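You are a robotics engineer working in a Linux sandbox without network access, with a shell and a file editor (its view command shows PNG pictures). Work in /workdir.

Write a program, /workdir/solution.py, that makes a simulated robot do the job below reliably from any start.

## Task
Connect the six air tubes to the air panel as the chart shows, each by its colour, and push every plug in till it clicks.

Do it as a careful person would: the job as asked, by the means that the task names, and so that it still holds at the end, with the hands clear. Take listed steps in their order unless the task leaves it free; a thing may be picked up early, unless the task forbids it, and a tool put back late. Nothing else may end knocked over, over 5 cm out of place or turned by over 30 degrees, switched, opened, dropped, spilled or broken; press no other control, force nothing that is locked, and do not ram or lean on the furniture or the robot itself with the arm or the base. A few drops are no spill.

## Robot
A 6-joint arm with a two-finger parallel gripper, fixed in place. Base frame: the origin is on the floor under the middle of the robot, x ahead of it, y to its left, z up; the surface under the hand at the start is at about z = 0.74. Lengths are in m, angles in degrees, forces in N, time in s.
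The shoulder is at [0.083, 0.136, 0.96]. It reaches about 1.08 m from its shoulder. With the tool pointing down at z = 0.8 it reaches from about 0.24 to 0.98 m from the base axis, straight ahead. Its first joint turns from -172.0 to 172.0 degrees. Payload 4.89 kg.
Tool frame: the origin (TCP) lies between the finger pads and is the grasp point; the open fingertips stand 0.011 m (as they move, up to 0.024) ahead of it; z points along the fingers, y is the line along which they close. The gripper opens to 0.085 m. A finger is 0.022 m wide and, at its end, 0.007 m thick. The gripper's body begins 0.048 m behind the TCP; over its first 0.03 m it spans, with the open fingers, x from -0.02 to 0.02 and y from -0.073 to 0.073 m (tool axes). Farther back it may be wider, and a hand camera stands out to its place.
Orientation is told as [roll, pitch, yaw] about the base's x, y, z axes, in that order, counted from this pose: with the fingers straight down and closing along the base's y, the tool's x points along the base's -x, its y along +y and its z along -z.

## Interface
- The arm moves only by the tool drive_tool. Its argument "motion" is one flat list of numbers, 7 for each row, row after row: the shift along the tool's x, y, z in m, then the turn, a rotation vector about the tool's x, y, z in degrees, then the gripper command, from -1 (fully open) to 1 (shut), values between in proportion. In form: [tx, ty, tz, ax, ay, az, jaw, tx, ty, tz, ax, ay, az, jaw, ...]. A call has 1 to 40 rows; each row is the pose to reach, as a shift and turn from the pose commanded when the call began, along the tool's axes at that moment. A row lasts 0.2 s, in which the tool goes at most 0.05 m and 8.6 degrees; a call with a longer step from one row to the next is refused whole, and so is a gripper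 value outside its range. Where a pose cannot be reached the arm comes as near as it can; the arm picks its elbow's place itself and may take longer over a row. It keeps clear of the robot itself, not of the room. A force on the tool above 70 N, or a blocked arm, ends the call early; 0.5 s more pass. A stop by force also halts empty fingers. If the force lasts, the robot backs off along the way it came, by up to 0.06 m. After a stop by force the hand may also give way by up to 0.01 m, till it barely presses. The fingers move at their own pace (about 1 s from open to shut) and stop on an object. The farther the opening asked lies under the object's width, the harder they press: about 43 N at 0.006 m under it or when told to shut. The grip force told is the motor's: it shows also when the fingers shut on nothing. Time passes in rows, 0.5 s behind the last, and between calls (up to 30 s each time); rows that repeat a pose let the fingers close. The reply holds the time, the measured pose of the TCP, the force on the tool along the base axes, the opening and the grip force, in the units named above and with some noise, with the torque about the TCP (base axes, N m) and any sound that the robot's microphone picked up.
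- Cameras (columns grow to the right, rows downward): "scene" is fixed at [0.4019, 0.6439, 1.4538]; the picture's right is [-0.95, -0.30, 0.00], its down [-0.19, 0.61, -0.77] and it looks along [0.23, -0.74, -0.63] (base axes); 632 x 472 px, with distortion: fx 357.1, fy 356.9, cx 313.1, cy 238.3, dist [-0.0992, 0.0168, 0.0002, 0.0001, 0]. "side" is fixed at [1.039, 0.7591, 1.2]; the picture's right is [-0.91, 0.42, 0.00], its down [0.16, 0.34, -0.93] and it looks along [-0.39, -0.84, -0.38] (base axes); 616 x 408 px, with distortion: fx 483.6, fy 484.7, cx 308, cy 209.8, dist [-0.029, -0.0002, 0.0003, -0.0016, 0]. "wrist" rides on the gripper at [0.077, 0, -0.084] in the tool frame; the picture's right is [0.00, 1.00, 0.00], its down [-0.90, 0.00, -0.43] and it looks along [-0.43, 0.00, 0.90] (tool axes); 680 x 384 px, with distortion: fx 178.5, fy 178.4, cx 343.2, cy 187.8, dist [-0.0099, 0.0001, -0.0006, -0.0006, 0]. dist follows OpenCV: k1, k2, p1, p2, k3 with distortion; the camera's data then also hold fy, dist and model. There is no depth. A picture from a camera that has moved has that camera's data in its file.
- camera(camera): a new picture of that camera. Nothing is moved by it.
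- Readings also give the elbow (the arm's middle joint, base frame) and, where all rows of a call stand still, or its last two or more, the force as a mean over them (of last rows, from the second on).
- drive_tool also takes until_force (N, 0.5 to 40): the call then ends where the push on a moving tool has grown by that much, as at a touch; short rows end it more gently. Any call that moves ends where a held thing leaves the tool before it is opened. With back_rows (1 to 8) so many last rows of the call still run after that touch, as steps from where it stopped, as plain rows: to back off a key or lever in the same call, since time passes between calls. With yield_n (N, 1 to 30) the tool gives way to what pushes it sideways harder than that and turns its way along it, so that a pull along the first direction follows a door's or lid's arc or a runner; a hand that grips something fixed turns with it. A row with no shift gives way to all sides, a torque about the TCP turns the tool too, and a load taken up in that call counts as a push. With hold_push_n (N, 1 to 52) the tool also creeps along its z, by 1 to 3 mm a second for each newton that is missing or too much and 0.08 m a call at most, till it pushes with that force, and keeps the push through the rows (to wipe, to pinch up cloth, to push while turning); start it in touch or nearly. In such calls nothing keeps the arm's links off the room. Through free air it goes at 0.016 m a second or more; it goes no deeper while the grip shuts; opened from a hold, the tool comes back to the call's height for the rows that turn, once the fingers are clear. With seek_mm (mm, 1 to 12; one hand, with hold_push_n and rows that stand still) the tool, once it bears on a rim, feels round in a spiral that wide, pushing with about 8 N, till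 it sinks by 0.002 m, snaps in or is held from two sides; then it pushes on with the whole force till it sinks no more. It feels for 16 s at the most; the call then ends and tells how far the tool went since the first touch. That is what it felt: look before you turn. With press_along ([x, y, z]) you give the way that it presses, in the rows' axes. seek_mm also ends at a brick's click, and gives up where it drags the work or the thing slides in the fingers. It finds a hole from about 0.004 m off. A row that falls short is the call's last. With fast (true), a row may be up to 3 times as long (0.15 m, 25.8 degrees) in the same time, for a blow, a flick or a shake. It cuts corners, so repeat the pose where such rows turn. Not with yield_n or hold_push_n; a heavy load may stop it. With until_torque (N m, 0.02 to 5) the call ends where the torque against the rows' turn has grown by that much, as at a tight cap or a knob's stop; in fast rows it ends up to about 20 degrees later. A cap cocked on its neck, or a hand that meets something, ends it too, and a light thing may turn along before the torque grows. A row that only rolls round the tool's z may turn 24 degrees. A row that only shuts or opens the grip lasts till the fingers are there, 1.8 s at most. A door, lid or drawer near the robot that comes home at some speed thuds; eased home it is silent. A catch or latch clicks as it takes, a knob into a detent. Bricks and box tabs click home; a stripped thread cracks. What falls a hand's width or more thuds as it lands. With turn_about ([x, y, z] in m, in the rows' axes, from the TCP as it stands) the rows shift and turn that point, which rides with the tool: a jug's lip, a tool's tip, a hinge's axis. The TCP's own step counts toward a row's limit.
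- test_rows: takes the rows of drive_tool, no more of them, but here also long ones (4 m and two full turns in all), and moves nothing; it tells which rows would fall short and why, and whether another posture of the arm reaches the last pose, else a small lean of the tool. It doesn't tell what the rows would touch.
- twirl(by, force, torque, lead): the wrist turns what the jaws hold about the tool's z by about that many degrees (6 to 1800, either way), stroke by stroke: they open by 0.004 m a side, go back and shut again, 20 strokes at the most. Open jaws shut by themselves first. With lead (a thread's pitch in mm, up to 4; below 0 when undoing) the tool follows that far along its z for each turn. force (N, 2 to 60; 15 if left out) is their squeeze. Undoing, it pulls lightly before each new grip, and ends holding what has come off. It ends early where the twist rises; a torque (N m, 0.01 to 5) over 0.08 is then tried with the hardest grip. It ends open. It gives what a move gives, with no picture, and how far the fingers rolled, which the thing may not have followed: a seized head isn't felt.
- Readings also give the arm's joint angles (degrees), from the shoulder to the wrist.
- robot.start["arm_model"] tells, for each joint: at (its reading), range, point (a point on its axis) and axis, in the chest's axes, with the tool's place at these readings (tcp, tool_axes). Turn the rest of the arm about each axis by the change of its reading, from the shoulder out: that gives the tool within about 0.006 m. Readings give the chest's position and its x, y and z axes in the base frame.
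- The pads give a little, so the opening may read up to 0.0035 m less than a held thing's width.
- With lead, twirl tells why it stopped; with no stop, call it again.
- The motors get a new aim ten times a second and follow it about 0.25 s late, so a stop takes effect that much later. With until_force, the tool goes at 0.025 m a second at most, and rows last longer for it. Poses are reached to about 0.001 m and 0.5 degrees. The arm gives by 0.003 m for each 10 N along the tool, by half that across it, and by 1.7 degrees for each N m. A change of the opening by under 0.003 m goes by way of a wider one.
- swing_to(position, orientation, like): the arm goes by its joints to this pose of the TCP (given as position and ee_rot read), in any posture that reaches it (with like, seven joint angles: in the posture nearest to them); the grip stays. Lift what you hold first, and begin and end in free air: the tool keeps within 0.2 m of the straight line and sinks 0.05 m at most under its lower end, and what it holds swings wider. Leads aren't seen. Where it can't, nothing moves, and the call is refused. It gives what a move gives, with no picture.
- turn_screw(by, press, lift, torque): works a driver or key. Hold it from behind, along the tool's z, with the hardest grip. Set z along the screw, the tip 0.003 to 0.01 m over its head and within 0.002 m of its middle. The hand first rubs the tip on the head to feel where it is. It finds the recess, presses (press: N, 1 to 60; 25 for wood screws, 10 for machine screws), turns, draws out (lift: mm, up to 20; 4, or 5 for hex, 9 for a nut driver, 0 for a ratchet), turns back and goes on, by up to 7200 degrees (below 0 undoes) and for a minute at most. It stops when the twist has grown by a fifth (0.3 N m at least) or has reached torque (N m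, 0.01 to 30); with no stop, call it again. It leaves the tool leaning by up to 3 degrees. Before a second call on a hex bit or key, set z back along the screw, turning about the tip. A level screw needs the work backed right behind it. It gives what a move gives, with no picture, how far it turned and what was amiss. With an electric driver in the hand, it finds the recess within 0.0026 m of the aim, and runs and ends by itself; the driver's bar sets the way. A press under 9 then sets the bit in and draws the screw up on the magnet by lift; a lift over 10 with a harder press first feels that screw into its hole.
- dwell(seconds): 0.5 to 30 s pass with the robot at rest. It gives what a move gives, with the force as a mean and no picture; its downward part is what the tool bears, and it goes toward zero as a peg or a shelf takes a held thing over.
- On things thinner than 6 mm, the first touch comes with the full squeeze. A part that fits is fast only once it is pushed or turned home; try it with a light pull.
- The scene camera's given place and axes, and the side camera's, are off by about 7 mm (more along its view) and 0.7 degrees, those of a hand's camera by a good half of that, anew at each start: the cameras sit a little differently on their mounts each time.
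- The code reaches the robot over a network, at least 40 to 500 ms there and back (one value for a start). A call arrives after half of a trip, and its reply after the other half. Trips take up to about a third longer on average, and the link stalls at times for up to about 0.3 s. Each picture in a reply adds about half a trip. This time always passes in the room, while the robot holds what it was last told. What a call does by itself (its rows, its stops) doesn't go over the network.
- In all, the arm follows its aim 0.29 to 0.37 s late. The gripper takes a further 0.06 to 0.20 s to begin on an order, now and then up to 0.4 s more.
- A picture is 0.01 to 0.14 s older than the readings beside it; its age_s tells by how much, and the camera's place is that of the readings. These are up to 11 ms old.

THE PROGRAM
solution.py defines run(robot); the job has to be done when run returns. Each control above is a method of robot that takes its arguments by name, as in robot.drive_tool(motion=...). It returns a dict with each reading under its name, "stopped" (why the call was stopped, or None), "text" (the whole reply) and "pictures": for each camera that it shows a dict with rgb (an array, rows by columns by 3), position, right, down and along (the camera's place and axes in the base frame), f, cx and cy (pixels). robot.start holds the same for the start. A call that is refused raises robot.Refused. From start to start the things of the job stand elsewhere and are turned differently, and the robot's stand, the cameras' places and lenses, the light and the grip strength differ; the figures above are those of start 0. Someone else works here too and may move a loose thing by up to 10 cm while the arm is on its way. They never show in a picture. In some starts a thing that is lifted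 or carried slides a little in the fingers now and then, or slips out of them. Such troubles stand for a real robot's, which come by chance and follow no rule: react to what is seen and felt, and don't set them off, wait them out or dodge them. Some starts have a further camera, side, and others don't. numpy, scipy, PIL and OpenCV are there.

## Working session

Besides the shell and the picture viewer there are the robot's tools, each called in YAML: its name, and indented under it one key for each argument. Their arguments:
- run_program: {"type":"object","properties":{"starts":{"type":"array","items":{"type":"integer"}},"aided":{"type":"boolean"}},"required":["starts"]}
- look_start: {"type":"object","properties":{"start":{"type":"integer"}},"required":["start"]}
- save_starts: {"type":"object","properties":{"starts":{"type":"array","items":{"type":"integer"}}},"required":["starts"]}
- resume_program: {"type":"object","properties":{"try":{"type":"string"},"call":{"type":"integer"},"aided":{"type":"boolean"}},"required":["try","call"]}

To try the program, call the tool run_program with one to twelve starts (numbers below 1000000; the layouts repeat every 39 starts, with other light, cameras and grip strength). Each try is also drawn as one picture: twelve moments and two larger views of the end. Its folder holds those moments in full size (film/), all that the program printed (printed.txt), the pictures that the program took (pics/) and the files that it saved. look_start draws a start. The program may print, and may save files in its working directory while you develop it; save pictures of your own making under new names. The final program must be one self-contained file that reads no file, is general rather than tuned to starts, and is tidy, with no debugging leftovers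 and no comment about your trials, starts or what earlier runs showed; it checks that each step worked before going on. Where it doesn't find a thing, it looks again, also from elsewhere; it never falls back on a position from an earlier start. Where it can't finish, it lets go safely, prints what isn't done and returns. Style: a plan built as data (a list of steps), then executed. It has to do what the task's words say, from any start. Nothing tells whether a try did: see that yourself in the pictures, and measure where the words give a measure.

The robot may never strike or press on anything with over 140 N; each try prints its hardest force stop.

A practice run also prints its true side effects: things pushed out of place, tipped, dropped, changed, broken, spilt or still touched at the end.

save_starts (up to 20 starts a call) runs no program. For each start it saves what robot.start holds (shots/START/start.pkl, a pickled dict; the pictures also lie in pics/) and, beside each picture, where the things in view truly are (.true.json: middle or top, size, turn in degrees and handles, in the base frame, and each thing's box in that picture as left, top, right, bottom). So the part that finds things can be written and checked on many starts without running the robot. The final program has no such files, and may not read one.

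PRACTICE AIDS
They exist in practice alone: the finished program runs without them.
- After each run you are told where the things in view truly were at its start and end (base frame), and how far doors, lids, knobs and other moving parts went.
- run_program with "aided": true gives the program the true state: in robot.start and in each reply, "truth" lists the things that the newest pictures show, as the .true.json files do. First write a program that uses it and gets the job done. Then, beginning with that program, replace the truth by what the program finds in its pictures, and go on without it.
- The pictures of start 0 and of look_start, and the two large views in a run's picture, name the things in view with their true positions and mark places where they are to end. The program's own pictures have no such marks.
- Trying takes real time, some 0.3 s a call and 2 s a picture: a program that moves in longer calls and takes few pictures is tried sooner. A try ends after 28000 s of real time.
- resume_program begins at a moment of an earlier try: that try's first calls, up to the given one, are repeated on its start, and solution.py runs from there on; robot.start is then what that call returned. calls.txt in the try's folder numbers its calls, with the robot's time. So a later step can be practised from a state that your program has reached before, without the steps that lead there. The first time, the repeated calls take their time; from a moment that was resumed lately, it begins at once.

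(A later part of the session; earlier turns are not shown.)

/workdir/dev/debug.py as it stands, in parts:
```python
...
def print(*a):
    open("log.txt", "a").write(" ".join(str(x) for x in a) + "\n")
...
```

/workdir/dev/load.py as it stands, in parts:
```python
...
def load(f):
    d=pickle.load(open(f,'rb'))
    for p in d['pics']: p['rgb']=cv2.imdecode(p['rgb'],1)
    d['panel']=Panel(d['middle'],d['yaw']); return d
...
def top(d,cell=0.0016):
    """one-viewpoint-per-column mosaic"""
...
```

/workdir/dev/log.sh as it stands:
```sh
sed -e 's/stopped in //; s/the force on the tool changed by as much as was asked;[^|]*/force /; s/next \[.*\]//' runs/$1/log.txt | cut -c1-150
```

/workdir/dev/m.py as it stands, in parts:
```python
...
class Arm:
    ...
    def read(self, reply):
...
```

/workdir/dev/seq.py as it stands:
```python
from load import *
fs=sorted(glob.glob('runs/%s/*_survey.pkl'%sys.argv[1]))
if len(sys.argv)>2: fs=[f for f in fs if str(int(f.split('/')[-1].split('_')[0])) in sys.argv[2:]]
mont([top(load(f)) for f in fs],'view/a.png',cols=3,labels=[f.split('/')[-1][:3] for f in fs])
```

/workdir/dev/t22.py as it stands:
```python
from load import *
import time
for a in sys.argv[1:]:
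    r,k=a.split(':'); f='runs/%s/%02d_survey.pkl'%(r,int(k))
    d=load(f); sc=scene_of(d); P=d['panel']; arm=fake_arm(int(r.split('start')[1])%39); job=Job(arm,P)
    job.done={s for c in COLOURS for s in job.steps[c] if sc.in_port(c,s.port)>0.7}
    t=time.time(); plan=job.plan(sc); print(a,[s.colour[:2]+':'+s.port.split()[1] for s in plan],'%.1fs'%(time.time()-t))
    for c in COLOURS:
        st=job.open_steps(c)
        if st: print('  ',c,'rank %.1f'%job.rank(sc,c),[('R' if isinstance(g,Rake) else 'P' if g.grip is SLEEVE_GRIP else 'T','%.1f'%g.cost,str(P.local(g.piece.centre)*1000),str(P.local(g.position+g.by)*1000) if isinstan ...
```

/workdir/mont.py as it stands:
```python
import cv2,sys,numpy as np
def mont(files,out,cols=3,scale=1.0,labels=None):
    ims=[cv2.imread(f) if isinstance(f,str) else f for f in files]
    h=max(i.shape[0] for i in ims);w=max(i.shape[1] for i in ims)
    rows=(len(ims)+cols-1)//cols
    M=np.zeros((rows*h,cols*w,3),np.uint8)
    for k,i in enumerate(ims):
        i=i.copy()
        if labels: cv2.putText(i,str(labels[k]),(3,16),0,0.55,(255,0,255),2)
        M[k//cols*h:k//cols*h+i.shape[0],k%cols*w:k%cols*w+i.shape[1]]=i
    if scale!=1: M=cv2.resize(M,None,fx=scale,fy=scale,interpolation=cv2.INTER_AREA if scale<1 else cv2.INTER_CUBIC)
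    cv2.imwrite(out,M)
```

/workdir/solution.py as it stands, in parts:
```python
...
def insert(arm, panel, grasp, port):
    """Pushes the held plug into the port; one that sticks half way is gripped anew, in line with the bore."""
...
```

```bash
cd /workdir; md5sum solution.py; cat > dev/ends.py <<'E'
import sys,glob,cv2; sys.path.insert(0,'/workdir')
from mont import mont
ims,labels=[],[]
for r in sorted(glob.glob('runs/%s_start*'%sys.argv[1])):
    fs=sorted(glob.glob(r+'/pics/*_wrist.png'),key=lambda f:int(f.split('/')[-1].split('_')[0]))[-10:]
    import json,numpy as np
    ps=[json.load(open(f[:-3]+'json')) for f in fs]
    z=np.array([p['position'][2] for p in ps]); row=[k for k in range(10) if z[k]>np.sort(z)[4]]
    mid=np.mean([ps[k]['position'] for k in row],axis=0); k=min(row,key=lambda k:np.linalg.norm(np.array(ps[k]['position'])-mid))
    im=cv2.imread(fs[k])[90:290,110:570]; ims.append(cv2.resize(im,None,fx=1.4,fy=1.4,interpolation=cv2.INTER_CUBIC)); labels.append(r.split('start')[1])
mont(ims,'view/a.png',cols=2,labels=labels)
E
python3 dev/ends.py 047; python3 -c "print([(n,n%39) for n in (1003,1016,1035,1048,1061,1080,1105,1118)])"
```

```text
9c7688a7123521f8f2dc5d5d53926aba  solution.py
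[(1003, 28), (1016, 2), (1035, 21), (1048, 34), (1061, 8), (1080, 27), (1105, 13), (1118, 26)]
```

View /workdir/view/a.png

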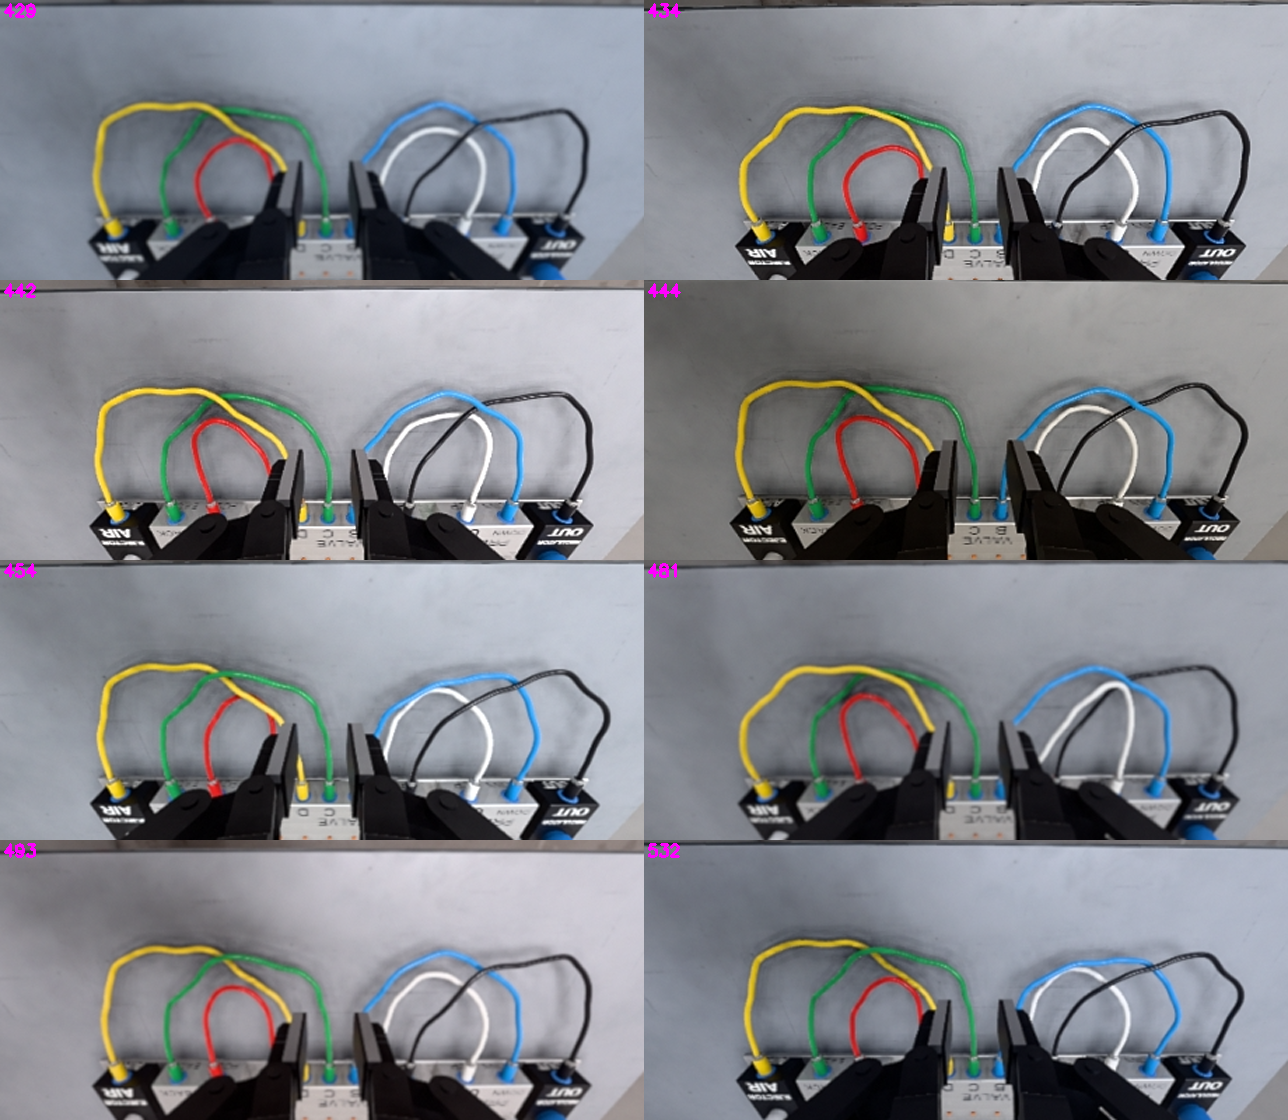

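run_program:
  starts: [1003,1016,1035,1048,1061,1080,1105,1118]

```text
start 1003: the program ran to its end; ended at 1286 s after 610 calls; force stops 0; side effects: none; picture: runs/048_start1003/film.png
truly, at the start (base frame, m): black air tube middle [0.575, -0.004, 0.746]; black plug middle [0.736, 0.148, 0.747], turned 137.0 degrees; black plug middle [0.403, -0.143, 0.747], turned -55.0 degrees; blue air tube middle [0.698, -0.12, 0.743]; blue plug middle [0.872, 0.009, 0.747], turned 132.0 degrees; blue plug middle [0.511, -0.232, 0.747], turned -62.0 degrees; white air tube middle [0.686, -0.193, 0.744]; white plug middle [0.81, -0.073, 0.747], turned 134.0 degrees; white plug middle [0.563, -0.315, 0.747], turned -46.0 degrees; red air tube middle [0.819, -0.048, 0.746]; red plug middle [0.937, 0.052, 0.747], turned 132.0 degrees; red plug middle [0.7, -0.148, 0.747], turned -52.0 degrees; green air tube middle [0.63, -0.145, 0.746]; green plug middle [0.739, 0.043, 0.747], turned -30.0 degrees; green plug middle [0.517, -0.331, 0.747], turned 149.0 degrees; yellow air tube middle [0.638, 0.038, 0.743]
truly, at the end (base frame, m): black air tube middle [0.828, 0.075, 0.769]; black plug middle [0.976, 0.071, 0.776], turned 39.0 degrees; black plug middle [0.826, -0.079, 0.776], turned -77.0 degrees; blue air tube middle [0.77, 0.015, 0.764]; blue plug middle [0.776, -0.129, 0.776], turned -132.0 degrees; blue plug middle [0.92, 0.016, 0.776], turned -154.0 degrees; white air tube middle [0.782, 0.003, 0.768]; white plug middle [0.882, -0.023, 0.776], turned 42.0 degrees; white plug middle [0.801, -0.104, 0.776], turned 46.0 degrees; red air tube middle [0.612, -0.174, 0.771]; red plug middle [0.645, -0.26, 0.776], turned 47.0 degrees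; red plug middle [0.702, -0.202, 0.776], turned 43.0 degrees; green air tube middle [0.601, -0.155, 0.773]; green plug middle [0.606, -0.299, 0.776], turned -133.0 degrees; green plug middle [0.751, -0.154, 0.776], turned -136.0 degrees; yellow air tube middle [0.557, -0.19, 0.763]
All twelve plugs clicked in.

start 1016: the program ran to its end; ended at 1465 s after 647 calls; force stops 0; side effects: none; picture: runs/048_start1016/film.png
truly, at the start (base frame, m): black air tube middle [0.665, -0.019, 0.743]; black plug middle [0.829, 0.129, 0.747], turned -54.0 degrees; black plug middle [0.501, -0.168, 0.747], turned 133.0 degrees; blue air tube middle [0.661, -0.22, 0.749]; blue plug middle [0.842, -0.098, 0.747], turned 126.0 degrees; blue plug middle [0.48, -0.341, 0.747], turned -58.0 degrees; white air tube middle [0.631, -0.31, 0.746]; white plug middle [0.769, -0.207, 0.747], turned -53.0 degrees; white plug middle [0.488, -0.407, 0.747], turned 124.0 degrees; red air tube middle [0.677, -0.203, 0.753]; red plug middle [0.761, -0.072, 0.748], turned -78.0 degrees; red plug middle [0.598, -0.336, 0.758], turned 173.0 degrees; green air tube middle [0.702, -0.188, 0.743]; green plug middle [0.817, -0.003, 0.747], turned -30.0 degrees; green plug middle [0.586, -0.373, 0.747], turned 113.0 degrees; yellow air tube middle [0.555, -0.156, 0.743]
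truly, at the end (base frame, m): black air tube middle [0.758, -0.066, 0.758]; black plug middle [0.905, -0.071, 0.776], turned 43.0 degrees; black plug middle [0.755, -0.22, 0.776], turned -138.0 degrees; blue air tube middle [0.701, -0.125, 0.766]; blue plug middle [0.85, -0.126, 0.776], turned -137.0 degrees; blue plug middle [0.705, -0.27, 0.776], turned -135.0 degrees; white air tube middle [0.721, -0.137, 0.762]; white plug middle [0.73, -0.246, 0.776], turned -136.0 degrees; white plug middle [0.811, -0.164, 0.776], turned -133.0 degrees; red air tube middle [0.547, -0.312, 0.777]; red plug middle [0.574, -0.401, 0.776], turned -134.0 degrees; red plug middle [0.631, -0.345, 0.776], turned -135.0 degrees; green air tube middle [0.537, -0.29, 0.763]; green plug middle [0.68, -0.295, 0.776], turned -130.0 degrees; green plug middle [0.536, -0.44, 0.776], turned -136.0 degrees; yellow air tube middle [0.487, -0.33, 0.765]
VALVE A: the plug doesn't click into VALVE A
All twelve plugs clicked in.

start 1035: the program ran to its end; ended at 1343 s after 616 calls; force stops 0; side effects: none; picture: runs/048_start1035/film.png
truly, at the start (base frame, m): black air tube middle [0.684, 0.064, 0.743]; black plug middle [0.855, 0.204, 0.747], turned -56.0 degrees; black plug middle [0.513, -0.077, 0.747], turned 130.0 degrees; blue air tube middle [0.617, -0.132, 0.754]; blue plug middle [0.808, -0.032, 0.751], turned 112.0 degrees; blue plug middle [0.453, -0.271, 0.747], turned -44.0 degrees; white air tube middle [0.594, -0.265, 0.744]; white plug middle [0.72, -0.148, 0.747], turned 137.0 degrees; white plug middle [0.468, -0.383, 0.747], turned -54.0 degrees; red air tube middle [0.741, -0.075, 0.744]; red plug middle [0.861, 0.022, 0.747], turned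 129.0 degrees; red plug middle [0.622, -0.174, 0.747], turned -50.0 degrees; green air tube middle [0.749, -0.009, 0.743]; green plug middle [0.93, 0.112, 0.747], turned -66.0 degrees; green plug middle [0.568, -0.13, 0.747], turned 127.0 degrees; yellow air tube middle [0.662, -0.101, 0.751]
truly, at the end (base frame, m): black air tube middle [0.792, 0.038, 0.768]; black plug middle [0.79, -0.115, 0.776], turned 45.0 degrees; black plug middle [0.94, 0.035, 0.776], turned 29.0 degrees; blue air tube middle [0.738, -0.018, 0.777]; blue plug middle [0.741, -0.164, 0.776], turned -136.0 degrees; blue plug middle [0.885, -0.019, 0.776], turned -134.0 degrees; white air tube middle [0.746, -0.032, 0.766]; white plug middle [0.847, -0.058, 0.776], turned 46.0 degrees; white plug middle [0.765, -0.14, 0.776], turned 46.0 degrees; red air tube middle [0.576, -0.211, 0.769]; red plug middle [0.61, -0.295, 0.776], turned 44.0 degrees; red plug middle [0.667, -0.238, 0.776], turned 46.0 degrees; green air tube middle [0.572, -0.183, 0.771]; green plug middle [0.716, -0.189, 0.776], turned 53.0 degrees; green plug middle [0.571, -0.334, 0.776], turned -126.0 degrees; yellow air tube middle [0.527, -0.221, 0.769]
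VALVE P: other tubes crowd the black plug
All twelve plugs clicked in.

start 1048: the program ran to its end; ended at 1441 s after 561 calls; force stops 0; side effects: none; picture: runs/048_start1048/film.png
truly, at the start (base frame, m): black air tube middle [0.784, 0.016, 0.743]; black plug middle [0.955, 0.156, 0.747], turned 167.0 degrees; black plug middle [0.615, -0.127, 0.747], turned 132.0 degrees; blue air tube middle [0.683, -0.233, 0.743]; blue plug middle [0.823, -0.066, 0.747], turned -42.0 degrees; blue plug middle [0.543, -0.399, 0.747], turned -42.0 degrees; white air tube middle [0.744, -0.223, 0.744]; white plug middle [0.872, -0.108, 0.747], turned -167.0 degrees; white plug middle [0.616, -0.339, 0.747], turned 136.0 degrees; red air tube middle [0.869, -0.121, 0.744]; red plug middle [0.968, -0.002, 0.747], turned 144.0 degrees; red plug middle [0.769, -0.24, 0.747], turned -43.0 degrees; green air tube middle [0.808, -0.062, 0.743]; green plug middle [0.979, 0.072, 0.747], turned -54.0 degrees; green plug middle [0.636, -0.195, 0.747], turned 130.0 degrees; yellow air tube middle [0.616, -0.193, 0.743]
truly, at the end (base frame, m): black air tube middle [0.898, 0.003, 0.77]; black plug middle [1.046, 0.0, 0.776], turned 48.0 degrees; black plug middle [0.896, -0.15, 0.776], turned 38.0 degrees; blue air tube middle [0.842, -0.055, 0.766]; blue plug middle [0.847, -0.2, 0.776], turned -136.0 degrees; blue plug middle [0.992, -0.055, 0.776], turned -133.0 degrees; white air tube middle [0.852, -0.067, 0.768]; white plug middle [0.871, -0.175, 0.776], turned 64.0 degrees; white plug middle [0.953, -0.094, 0.776], turned -139.0 degrees; red air tube middle [0.682, -0.246, 0.77]; red plug middle [0.716, -0.331, 0.776], turned -138.0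 degrees; red plug middle [0.773, -0.273, 0.776], turned -154.0 degrees; green air tube middle [0.678, -0.219, 0.768]; green plug middle [0.822, -0.224, 0.776], turned 47.0 degrees; green plug middle [0.677, -0.369, 0.776], turned 33.0 degrees; yellow air tube middle [0.628, -0.261, 0.764]
All twelve plugs clicked in.

start 1061: the program ran to its end; ended at 1448 s after 703 calls; force stops 0; side effects: none; picture: runs/048_start1061/film.png
truly, at the start (base frame, m): black air tube middle [0.664, 0.14, 0.745]; black plug middle [0.806, 0.31, 0.747], turned 140.0 degrees; black plug middle [0.525, -0.032, 0.748], turned -62.0 degrees; blue air tube middle [0.652, -0.065, 0.743]; blue plug middle [0.826, 0.065, 0.747], turned -53.0 degrees; blue plug middle [0.477, -0.195, 0.747], turned -53.0 degrees; white air tube middle [0.657, -0.128, 0.744]; white plug middle [0.781, -0.008, 0.747], turned 133.0 degrees; white plug middle [0.541, -0.256, 0.747], turned -41.0 degrees; red air tube middle [0.759, -0.023, 0.748]; red plug middle [0.884, 0.068, 0.747], turned 126.0 degrees; red plug middle [0.641, -0.123, 0.747], turned -50.0 degrees; green air tube middle [0.781, 0.087, 0.743]; green plug middle [0.959, 0.213, 0.747], turned -59.0 degrees; green plug middle [0.607, -0.044, 0.747], turned 131.0 degrees; yellow air tube middle [0.529, -0.009, 0.743]
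truly, at the end (base frame, m): black air tube middle [0.793, 0.11, 0.767]; black plug middle [0.94, 0.106, 0.776], turned 44.0 degrees; black plug middle [0.79, -0.044, 0.776], turned -106.0 degrees; blue air tube middle [0.737, 0.052, 0.772]; blue plug middle [0.886, 0.051, 0.776], turned 43.0 degrees; blue plug middle [0.741, -0.093, 0.776], turned -112.0 degrees; white air tube middle [0.747, 0.038, 0.766]; white plug middle [0.847, 0.013, 0.776], turned 44.0 degrees; white plug middle [0.765, -0.069, 0.776], turned 48.0 degrees; red air tube middle [0.587, -0.131, 0.778]; red plug middle [0.666, -0.167, 0.776], turned 43.0 degrees; red plug middle [0.61, -0.224, 0.776], turned 45.0 degrees; green air tube middle [0.572, -0.113, 0.766]; green plug middle [0.571, -0.263, 0.776], turned -132.0 degrees; green plug middle [0.716, -0.118, 0.776], turned -163.0 degrees; yellow air tube middle [0.523, -0.154, 0.762]
VALVE P: the fingers, 0 mm apart, don't hold the black tube
VALVE B: the blue tube is caught
All twelve plugs clicked in.

start 1080: the program ran to its end; ended at 1356 s after 608 calls; force stops 0; side effects: none; picture: runs/048_start1080/film.png
truly, at the start (base frame, m): black air tube middle [0.796, 0.002, 0.743]; black plug middle [0.973, 0.135, 0.747], turned -59.0 degrees; black plug middle [0.62, -0.132, 0.747], turned 128.0 degrees; blue air tube middle [0.741, -0.177, 0.743]; blue plug middle [0.886, -0.014, 0.747], turned -42.0 degrees; blue plug middle [0.599, -0.342, 0.747], turned -42.0 degrees; white air tube middle [0.771, -0.223, 0.744]; white plug middle [0.894, -0.102, 0.747], turned 136.0 degrees; white plug middle [0.648, -0.343, 0.747], turned -47.0 degrees; red air tube middle [0.943, -0.082, 0.744]; red plug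 middle [1.051, 0.029, 0.747], turned 138.0 degrees; red plug middle [0.834, -0.192, 0.747], turned -46.0 degrees; green air tube middle [0.901, -0.03, 0.743]; green plug middle [1.041, 0.135, 0.747], turned -43.0 degrees; green plug middle [0.772, -0.206, 0.747], turned 147.0 degrees; yellow air tube middle [0.587, -0.226, 0.743]
truly, at the end (base frame, m): black air tube middle [0.899, 0.002, 0.768]; black plug middle [0.896, -0.15, 0.776], turned -137.0 degrees; black plug middle [1.046, 0.0, 0.776], turned -134.0 degrees; blue air tube middle [0.842, -0.054, 0.77]; blue plug middle [0.846, -0.2, 0.777], turned -144.0 degrees; blue plug middle [0.992, -0.055, 0.776], turned -135.0 degrees; white air tube middle [0.852, -0.068, 0.765]; white plug middle [0.871, -0.175, 0.776], turned 45.0 degrees; white plug middle [0.953, -0.094, 0.776], turned 46.0 degrees; red air tube middle [0.682, -0.247, 0.771]; red plug middle [0.773, -0.274, 0.776], turned 38.0 degrees; red plug middle [0.715, -0.331, 0.776], turned 46.0 degrees; green air tube middle [0.679, -0.218, 0.767]; green plug middle [0.822, -0.225, 0.776], turned 44.0 degrees; green plug middle [0.677, -0.369, 0.776], turned 43.0 degrees; yellow air tube middle [0.629, -0.26, 0.762]
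VALVE P: the plug doesn't click into VALVE P
All twelve plugs clicked in.

start 1105: the program ran to its end; ended at 1324 s after 561 calls; force stops 0; side effects: none; picture: runs/048_start1105/film.png
truly, at the start (base frame, m): black air tube middle [0.788, 0.0, 0.743]; black plug middle [0.958, 0.142, 0.747], turned -46.0 degrees; black plug middle [0.617, -0.141, 0.747], turned 131.0 degrees; blue air tube middle [0.724, -0.145, 0.749]; blue plug middle [0.888, -0.016, 0.748], turned -77.0 degrees; blue plug middle [0.613, -0.328, 0.747], turned 157.0 degrees; white air tube middle [0.745, -0.279, 0.744]; white plug middle [0.868, -0.158, 0.747], turned 139.0 degrees; white plug middle [0.622, -0.4, 0.747], turned -57.0 degrees; red air tube middle [0.852, -0.1, 0.744]; red plug middle [0.961, 0.01, 0.747], turned 138.0 degrees; red plug middle [0.742, -0.209, 0.747], turned -46.0 degrees; green air tube middle [0.764, -0.044, 0.75]; green plug middle [0.948, 0.055, 0.747], turned -50.0 degrees; green plug middle [0.566, -0.042, 0.723], turned 85.0 degrees; yellow air tube middle [0.622, -0.179, 0.745]
truly, at the end (base frame, m): black air tube middle [0.899, 0.003, 0.765]; black plug middle [1.046, 0.0, 0.776], turned 47.0 degrees; black plug middle [0.896, -0.15, 0.776], turned 46.0 degrees; blue air tube middle [0.841, -0.056, 0.769]; blue plug middle [0.847, -0.2, 0.776], turned 78.0 degrees; blue plug middle [0.991, -0.055, 0.776], turned 38.0 degrees; white air tube middle [0.853, -0.068, 0.768]; white plug middle [0.953, -0.094, 0.776], turned 47.0 degrees; white plug middle [0.871, -0.175, 0.776], turned 42.0 degrees; red air tube middle [0.682, -0.246, 0.77]; red plug middle [0.716, -0.331, 0.776], turned 44.0 degrees; red plug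 middle [0.773, -0.273, 0.776], turned -159.0 degrees; green air tube middle [0.679, -0.22, 0.765]; green plug middle [0.677, -0.369, 0.776], turned -135.0 degrees; green plug middle [0.822, -0.225, 0.776], turned -135.0 degrees; yellow air tube middle [0.632, -0.255, 0.769]
All twelve plugs clicked in.

start 1118: the program ran to its end; ended at 1580 s after 827 calls; force stops 0; side effects: air black a on the floor; air black b on the floor; picture: runs/048_start1118/film.png
truly, at the start (base frame, m): black air tube middle [0.748, -0.021, 0.749]; black plug middle [0.845, 0.177, 0.747], turned 158.0 degrees; black plug middle [0.649, -0.218, 0.749], turned -20.0 degrees; blue air tube middle [0.778, -0.101, 0.743]; blue plug middle [0.928, 0.056, 0.747], turned -45.0 degrees; blue plug middle [0.627, -0.258, 0.747], turned -48.0 degrees; white air tube middle [0.677, -0.161, 0.744]; white plug middle [0.786, -0.027, 0.747], turned 144.0 degrees; white plug middle [0.565, -0.293, 0.747], turned -44.0 degrees; red air tube middle [0.847, 0.012, 0.747]; red plug middle [0.917, 0.15, 0.747], turned 152.0 degrees; red plug middle [0.779, -0.127, 0.748], turned -51.0 degrees; green air tube middle [0.71, -0.088, 0.748]; green plug middle [0.825, 0.096, 0.747], turned -33.0 degrees; green plug middle [0.581, -0.259, 0.747], turned 137.0 degrees; yellow air tube middle [0.573, -0.061, 0.743]
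truly, at the end (base frame, m): black air tube middle [0.579, 0.229, 0.009]; black plug middle [0.725, 0.08, 0.007], turned 37.0 degrees; black plug middle [0.384, 0.277, 0.007], turned -88.0 degrees; blue air tube middle [0.771, 0.014, 0.765]; blue plug middle [0.921, 0.016, 0.776], turned 50.0 degrees; blue plug middle [0.776, -0.129, 0.776], turned 45.0 degrees; white air tube middle [0.781, 0.004, 0.771]; white plug middle [0.801, -0.104, 0.776], turned -136.0 degrees; white plug middle [0.882, -0.023, 0.776], turned -134.0 degrees; red air tube middle [0.611, -0.176, 0.771]; red plug middle [0.645, -0.26, 0.776], turned 47.0 degrees; red plug middle [0.702, -0.203, 0.776], turned 44.0 degrees; green air tube middle [0.604, -0.153, 0.769]; green plug middle [0.606, -0.299, 0.776], turned -135.0 degrees; green plug middle [0.751, -0.154, 0.776], turned -135.0 degrees; yellow air tube middle [0.556, -0.19, 0.765]
REGULATOR OUT: other tubes crowd the black plug
REGULATOR OUT: no way is seen to take the black tube
REGULATOR OUT: no way is seen to take the black tube
REGULATOR OUT: no way is seen to take the black tube
REGULATOR OUT: no way is seen to take the black tube
REGULATOR OUT: no way is seen to take the black tube
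REGULATOR OUT: no way is seen to take the black tube
REGULATOR OUT: no way is seen to take the black tube
REGULATOR OUT: no way is seen to take the black tube
REGULATOR OUT: no way is seen to take the black tube
REGULATOR OUT: no way is seen to take the black tube
REGULATOR OUT: no way is seen to take the black tube
REGULATOR OUT: no way is seen to take the black tube
REGULATOR OUT: no way is seen to take the black tube
Not done: black to REGULATOR OUT, black to VALVE P.
```

```bash
cd /workdir; cp solution.py dev/final_048.py; cp dev/p2.py dev/p2_048.py; cp dev/p3.py dev/p3_048.py; python3 dev/conv.py 048_start1118 8 | tr '\n' ';'; python3 dev/seq.py 048_start1118
```

```text
[23, 14, 14, 14, 14, 14, 14, 14, 14, 10, 14, 14, 10, 10, 10, 10, 10, 10, 10, 10, 10, 10, 10, 10, 10, 10];[ 771.3 -148.2  775. ] -44.96958263263396 0.13734647865981978;1 survey call 21;2 near call 41;3 survey call 64;4 near call 84;5 survey call 104;6 near call 124;7 survey call 147;8 near call 167;9 survey call 192;10 near call 212;11 survey call 237;12 near call 257;13 survey call 277;14 near call 297;15 survey call 322;16 near call 342;
```

View /workdir/view/a.png

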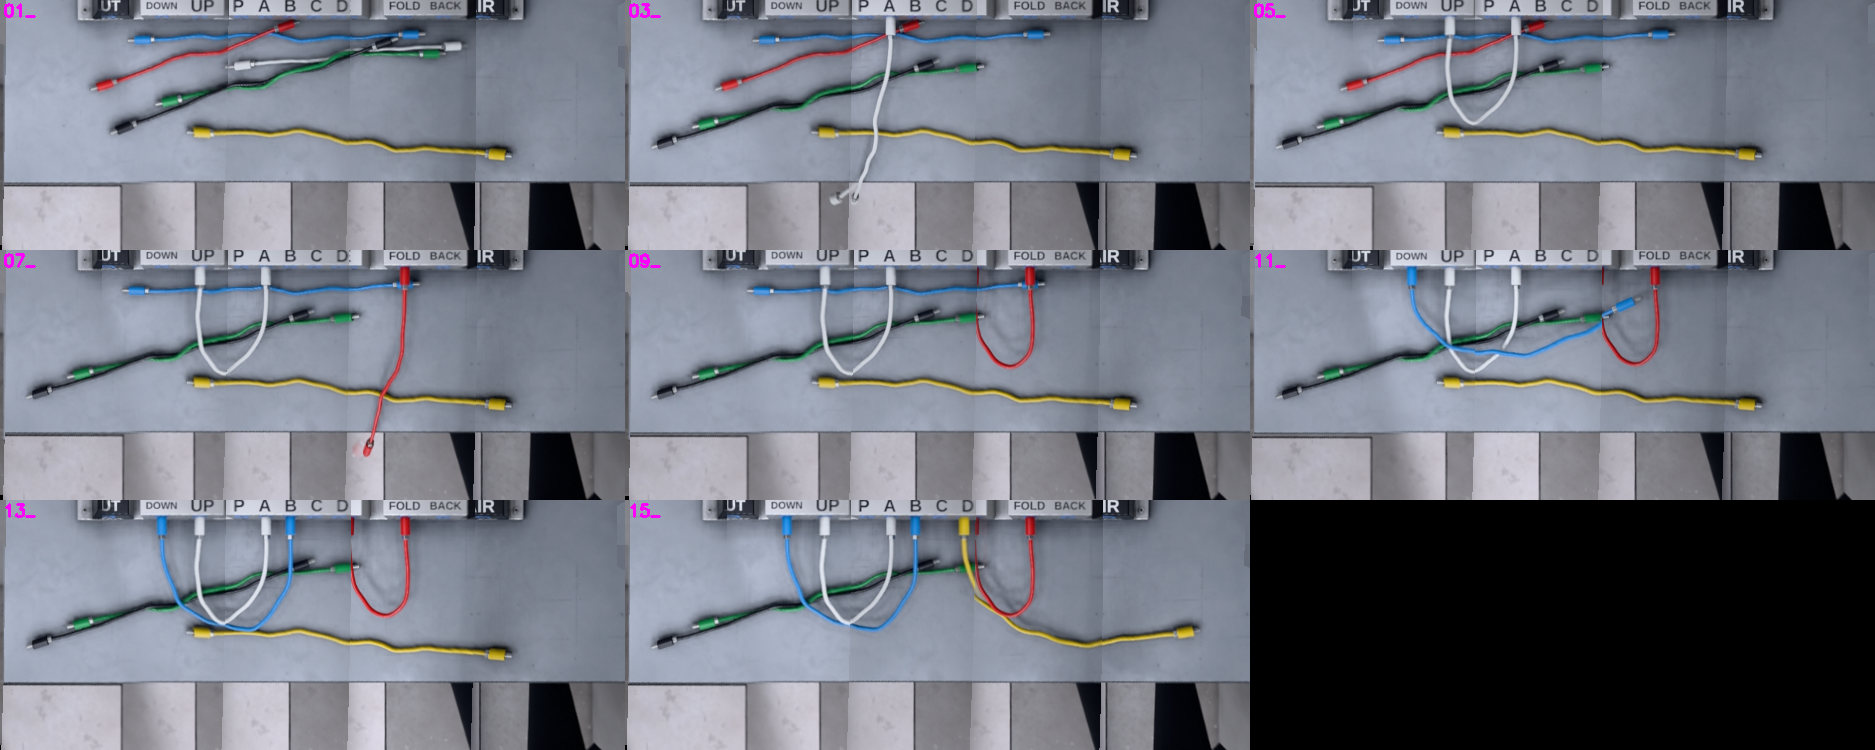

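```bash
cd /workdir; python3 dev/conv.py 048_start1118 13 | tr '\n' ';' | cut -c300-; echo; python3 dev/seq.py 048_start1118 17 19 20 21 22 23 24 25; ls runs/048_start1118/*.pkl | tail -12 | tr '\n' ' '; python3 dev/t22.py 048_start1118:1 048_start1118:17 048_start1118:19 048_start1118:20 2>&1 | cut -c1-230; sed -n 395,470p runs/048_start1118/calls.txt | awk '{printf "%s:%s%s ", $1,$2,substr($4,1,1)}'
```

```text
9 survey call 192;10 near call 212;11 survey call 237;12 near call 257;13 survey call 277;14 near call 297;15 survey call 322;16 near call 342;17 survey call 362;18 near call 382;19 survey call 393;20 survey call 425;21 near call 445;22 survey call 469;23 near call 489;24 survey call 509;

runs/048_start1118/13_survey.pkl runs/048_start1118/14_near.pkl runs/048_start1118/15_survey.pkl runs/048_start1118/16_near.pkl runs/048_start1118/17_survey.pkl runs/048_start1118/18_near.pkl runs/048_start1118/19_survey.pkl runs/048_start1118/20_survey.pkl runs/048_start1118/21_near.pkl runs/048_start1118/22_survey.pkl runs/048_start1118/23_near.pkl runs/048_start1118/24_survey.pkl 048_start1118:1 ['wh:A', 'wh:UP', 're:FOLD', 're:E', 'bl:DOWN', 'bl:B', 'ye:D', 'ye:AIR', 'bl:OUT', 'bl:P', 'gr:C', 'gr:BACK'] 2.6s
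   black rank 23.8 [('P', '48.0', '[280.2 175.9   5.4]', (112, '[0. 0.]', '[-5.   0.  17.5]')), ('T', '59.9', '[193.7 140.8   5.5]', (112, '[-10.    0.2]', '[ 0.   0.  21.4]'))]
   blue rank -12.7 [('P', '11.6', '[-176.5   24.6    7.2]', (-88, '[14.  0.]', '[-5.   0.  20.7]')), ('P', '16.9', '[253.2  33.    6.6]', (92, '[-14.   0.]', '[-5.   0.  20.7]'))]
   white rank -15.1 [('P', '0.0', '[93.  74.6  7.5]', (95, '[ 0.  -3.5]', '[-5.   0.  17.5]')), ('P', '2.8', '[-246.5   44.6    8.8]', (-86, '[10.  -3.9]', '[-5.   0.  19.3]'))]
   red rank -14.4 [('P', '8.5', '[311.6 106.5   6.1]', (107, '[0. 0.]', '[-5.   0.  17.5]'))]
   green rank 43.6 [('P', '85.6', '[-210.3   56.2    6.3]', (-89, '[0. 0.]', '[-5.   0.  17.5]')), ('T', '86.4', '[-148.3   56.1    3.9]', (-91, '[0. 0.]', '[ 0.   0.  20.9]'))]
   yellow rank -4.2 [('P', '0.0', '[-313.5  220.9    5.9]', (-95, '[0. 0.]', '[-5.   0.  17.5]')), ('P', '0.0', '[156.9 184.9   5.9]', (87, '[0. 0.]', '[-5.   0.  17.5]'))]
048_start1118:17 ['bl:OUT', 'bl:P', 'gr:C', 'gr:BACK'] 0.8s
   black rank 9.6 [('P', '20.2', '[-1.6 76.1  6.6]', (-75, '[-10.   0.]', '[ 4.   0.  19.7]')), ('T', '33.0', '[ 89.7 110.5   4. ]', (-68, '[ 0. -5.]', '[ 0.   0.  20.9]'))]
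   green rank 37.3 [('P', '63.7', '[349.4 169.6   6.9]', (104, '[14.  0.]', '[-5.   0.  21.2]')), ('T', '67.5', '[118.3 112.    5.7]', (-76, '[-10.    5.3]', '[ 0.   0.  21.6]'))]
048_start1118:19 ['bl:OUT', 'bl:P', 'gr:C', 'gr:BACK'] 0.8s
   black rank 9.9 [('P', '20.7', '[-0.8 76.2  6.7]', (-75, '[-10.   0.]', '[ 4.   0.  19.7]')), ('P', '28.9', '[72.2 98.9  6.7]', (-60, '[-10.   -5.2]', '[-9.   0.  20.9]'))]
   green rank 15.0 [('T', '26.6', '[-37.   82.9   4.7]', (-81, '[ 0.  -1.8]', '[ 0.   0.  19.6]')), ('P', '30.0', '[-67.6  79.7   6.7]', (-93, '[ 0.  -3.6]', '[ 4.   0.  17.5]'))]
048_start1118:20 ['gr:C', 'gr:BACK', 'bl:OUT', 'bl:P'] 0.3s
   black rank 22.6 [('T', '74.2', '[-357.5  176.1    2. ]', (-21, '[0. 0.]', '[ 0.   0.  20.9]'))]
   green rank -36.9 [('P', '0.5', '[-360.9  183.5    7.3]', (-37, '[0.  3.9]', '[-5.   0.  17.5]'))]
395:850.2c 396:852.5d 397:852.7c 398:856.6d 399:856.8c 400:859.1d 401:859.2c 402:861.6d 403:861.8c 404:864.3d 405:864.5c 406:866.8d 407:866.9c 408:870.6d 409:870.8c 410:873.1d 411:873.2c 412:878.7d 413:881.5d 414:884.6d 415:886.1d 416:909.3d 417:912.5d 418:915.9d 419:924.6d 420:928.7d 421:930.1d 422:931.6d 423:933.0d 424:936.7d 425:936.9c 426:940.8d 427:941.0c 428:943.3d 429:943.4c 430:945.7d 431:945.9c 432:948.2d 433:948.4c 434:950.5d 435:950.6c 436:954.5d 437:954.7c 438:957.0d 439:957.2c 440:959.5d 441:959.6c 442:962.1d 443:962.3c 444:965.5d 445:965.7c 446:967.8d 447:968.0c 448:970.1d 449:970.2c 450:972.1d 451:972.3c 452:974.7d 453:977.7d 454:980.8d 455:982.2d 456:1004.5d 457:1011.7d 458:1020.4d 459:1021.4d 460:1026.5d 461:1029.4d 462:1030.8d 463:1036.3d 464:1037.6d 465:1038.8d 466:1040.3d 467:1041.4d 468:1043.6d 469:1043.8c 470:1046.0d 
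```

View /workdir/view/a.png

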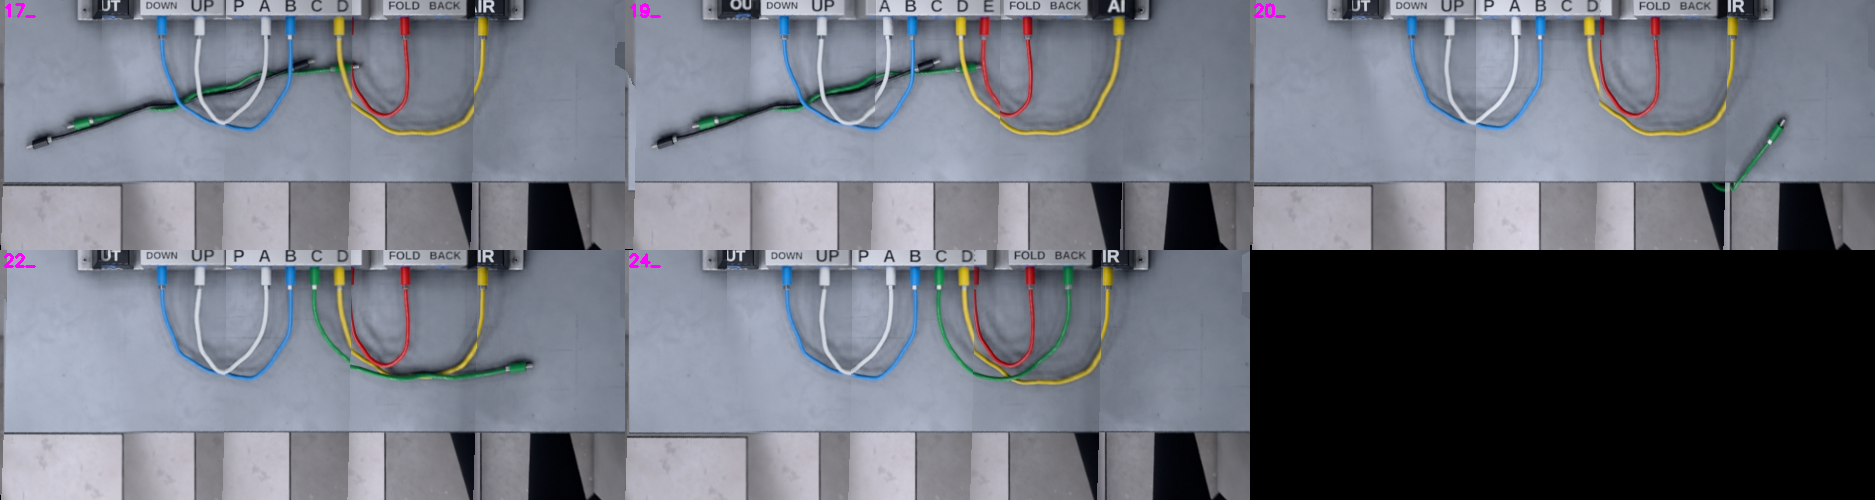

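```bash
cd /workdir; for r in 035_start299 039_start338 043_start377 032_start260; do echo "== $r"; sh dev/log.sh $r | grep -E "^[0-9][0-9] |pick |RAKE|: |heard (thud|pop)" | cut -c1-92 | awk '/^[0-9][0-9] /{printf "\n%s %s %s", $1,$2,$4; next} /pick /{sub(/fit.*turn/,"t"); sub(/pitch.*cost/,"c"); sub(/rp.*/,""); printf "%s",$0; next} {printf " | %s",$0}' | head -17; echo; done; python3 - <<'E'
import sys; sys.path.insert(0,'dev')
from load import *
ims=[];lab=[]
for r,ks in (('035_start299',None),('039_start338',None),('043_start377',None)):
    import re
    log=open('runs/%s/log.txt'%r).read(); rounds=re.findall(r'^(\d\d) (\w+) ',log,re.M)
    i=[n for n,(k,c) in enumerate(rounds) if c in('black','green')][0]
    for k,c in rounds[i:i+3]: ims.append(top(load('runs/%s/%s_survey.pkl'%(r,k)))); lab.append(r[9:]+' '+k+c)
mont(ims,'view/a.png',cols=3,labels=lab,scale=0.8)
E
```

```text
== 035_start299

01 red FOLD   pick plug [312.3 107.    6.4] t 107 c 0.3 
03 red E   pick plug [-103.7  305.4   -5.4] t 161 c 2.1 
05 blue DOWN   pick plug [255.3  34.7   7.2] t 88 c 2.5 
07 blue B   pick plug [-128.7  126.7   18.6] t -80 c 3.2 
09 black OUT   pick plug [283.8 175.6   5.9] t 111 c 0.0 
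11 black P   pick plug [-38.1 138.6   6.7] t -69 c 2.8  |      ! call 268 ['pick', 'pick'] row 11: force | heard None F [-0.8  0.4  2.5] [-41.8 137.4  | VALVE P: the fingers don't get round the black tube
13 black P   pick plug [-37.8 140.4   6.7] t -70 c 3.3  |      ! call 302 ['pick', 'pick'] row 11: force | heard None F [-0.3  0.7  2.9] [-42.3 138.6  | VALVE P: the fingers don't get round the black tube
15 black P   pick TUBE [ -2.7 154.5   5.7] t -70 c 13.4 
16 black P   pick plug [-44.7  96.6  10.5] t -70 c 4.4  | VALVE P: the fingers don't get round the black tube
18 black P   pick TUBE [ 53.  143.9  26.4] t -72 c 15.6  |      ! call 394 ['set_down'] row 10: force | heard None F [0.8 0.2 2. ] [ 59.7 113.4  33.3]
19 black P   pick plug [-37.3  91.6   7.4] t -67 c 0.1 
21 white A   pick plug [-237.2   42.7    6.8] t -83 c 1.6 
23 white UP   pick plug [127.  333.9 -26.7] t 163 c 0.0 
25 yellow D   pick plug [-315.3  219.5    8. ] t -102 c 0.0 
27 yellow AIR   pick plug [-413.3  181.9    7.9] t -81 c 0.0 
29 green C   pick plug [257.5 116.    8.7] t 87 c 2.1 

== 039_start338

01 red FOLD   pick plug [312.1 106.9   6.4] t 108 c 0.7 
03 red E   pick plug [-103.8  305.6   -4.8] t 162 c 7.1 
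05 blue DOWN   pick plug [254.   34.8   6.8] t 90 c 2.4 
07 blue B   pick plug [-132.7  113.6   20.6] t -80 c 0.0 
09 white A   pick plug [93.5 75.3  6.9] t 96 c 0.0 
11 white UP   pick plug [127.  333.7 -27.5] t 163 c 0.0 
13 yellow D   pick plug [-313.7  220.7    7.2] t -94 c 0.0 
15 yellow AIR   pick plug [-414.   190.7    7.4] t -82 c 0.0 
17 black OUT | REGULATOR OUT: other tubes crowd the black plug
19 black OUT   pick plug [-1.  78.   7.5] t -74 c 21.5 
21 black P   pick plug [-59.7 133.3  15.1] t -74 c 1.3 
23 green C   pick plug [-224.7   23.4    7.8] t -70 c 2.7 
25 green BACK   pick TUBE [ -8.8 257.5   9.7] t -193 c 11.2 
26 green BACK   pick plug [-350.9  125.2    6.6] t -74 c 0.0 
== 043_start377

01 white A   pick plug [93.4 75.2  7.6] t 96 c 0.0 
03 white UP   pick plug [129.7 333.1 -28.2] t 163 c 0.0 
05 red FOLD   pick plug [312.1 107.    6.6] t 108 c 0.3 
07 red E   pick plug [-102.2  305.5   -4.4] t 161 c 3.6 
09 blue DOWN   pick plug [266.6  35.7   7.4] t 87 c 2.4  |      ! call 228 ['lift_out', 'carry'] row 40: force | heard None F [ 0.4 -0.1 -4.2] [196.1   | PRESS DOWN: the blue tube is caught
11 blue DOWN   pick plug [227.9 150.3   9.9] t 90 c 6.2  |      ! call 274 ['insert', 'push'] row 3: the held thing left the tool; the commanded pose i | PRESS DOWN: the fingers, 0 mm apart, don't hold the blue tube as meant
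13 yellow D   pick plug [-313.6  221.2    7.4] t -95 c 0.0 
15 yellow AIR   pick plug [-413.7  171.1    7.3] t -78 c 0.0 
17 blue DOWN   pick plug [282.2  52.5   7.9] t 69 c 1.1 
19 blue B   pick plug [-111.8   84.3   21. ] t -60 c 0.0 
21 black OUT | REGULATOR OUT: other tubes crowd the black plug
23 green C   pick TUBE [-30.8  82.4   4.9] t -76 c 26.0  |      ! call 507 ['pick', 'pick'] row 12: force | heard None F [-0.2 -0.6  1.9] [-30.3  82.1  | VALVE C: the fingers don't get round the green tube
24 black OUT   pick plug [ 0.3 75.7  6.5] t -62 c 9.7 
26 black P   pick plug [-84.3 101.9  33.7] t -86 c 2.7 
28 green C   pick plug [192.6 192.4   9.3] t 115 c 2.6 
30 green BACK   pick plug [-310.2  267.3    6.7] t -105 c 0.2 
== 032_start260

01 red FOLD   pick plug [311.7 107.    6.4] t 108 c 0.6 
03 red E   pick plug [-107.3  306.2   -5.7] t 163 c 9.7 
05 blue DOWN   pick plug [252.7  59.6   6.5] t 95 c 0.1 
07 blue B   pick plug [-125.3  115.6   22.8] t -76 c 0.2 
09 white A   pick plug [93. 75.  7.] t 95 c 0.5 
11 white UP   pick plug [130.  333.  -27.6] t 163 c 0.0 
13 yellow D   pick plug [-313.5  220.7    6.9] t -95 c 0.0 
15 yellow AIR   pick plug [-415.1  176.9    6.9] t -79 c 0.1 
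17 black OUT   pick plug [418.6 218.    6.2] t 111 c 0.2  |      ! call 393 ['lift_out', 'carry']  | heard thud, thud F [-1.4 -0.6 -0.4] [313.  170.3 49
19 black P   pick TUBE [283.2 241.8  11.3] t -171 c 11.4  |      ! call 432 ['set_down'] row 11: force | heard None F [ 0.2 -0.2  1.9] [156.6 150.3  30.
20 black P   pick plug [-32.8 181.1   5.9] t -88 c 0.0 
22 green C | VALVE C: no way is seen to take the green tube
23 green C | VALVE C: no way is seen to take the green tube
24 green C | VALVE C: no way is seen to take the green tube
25 green C | VALVE C: no way is seen to take the green tube
26 green C | VALVE C: no way is seen to take the green tube
```

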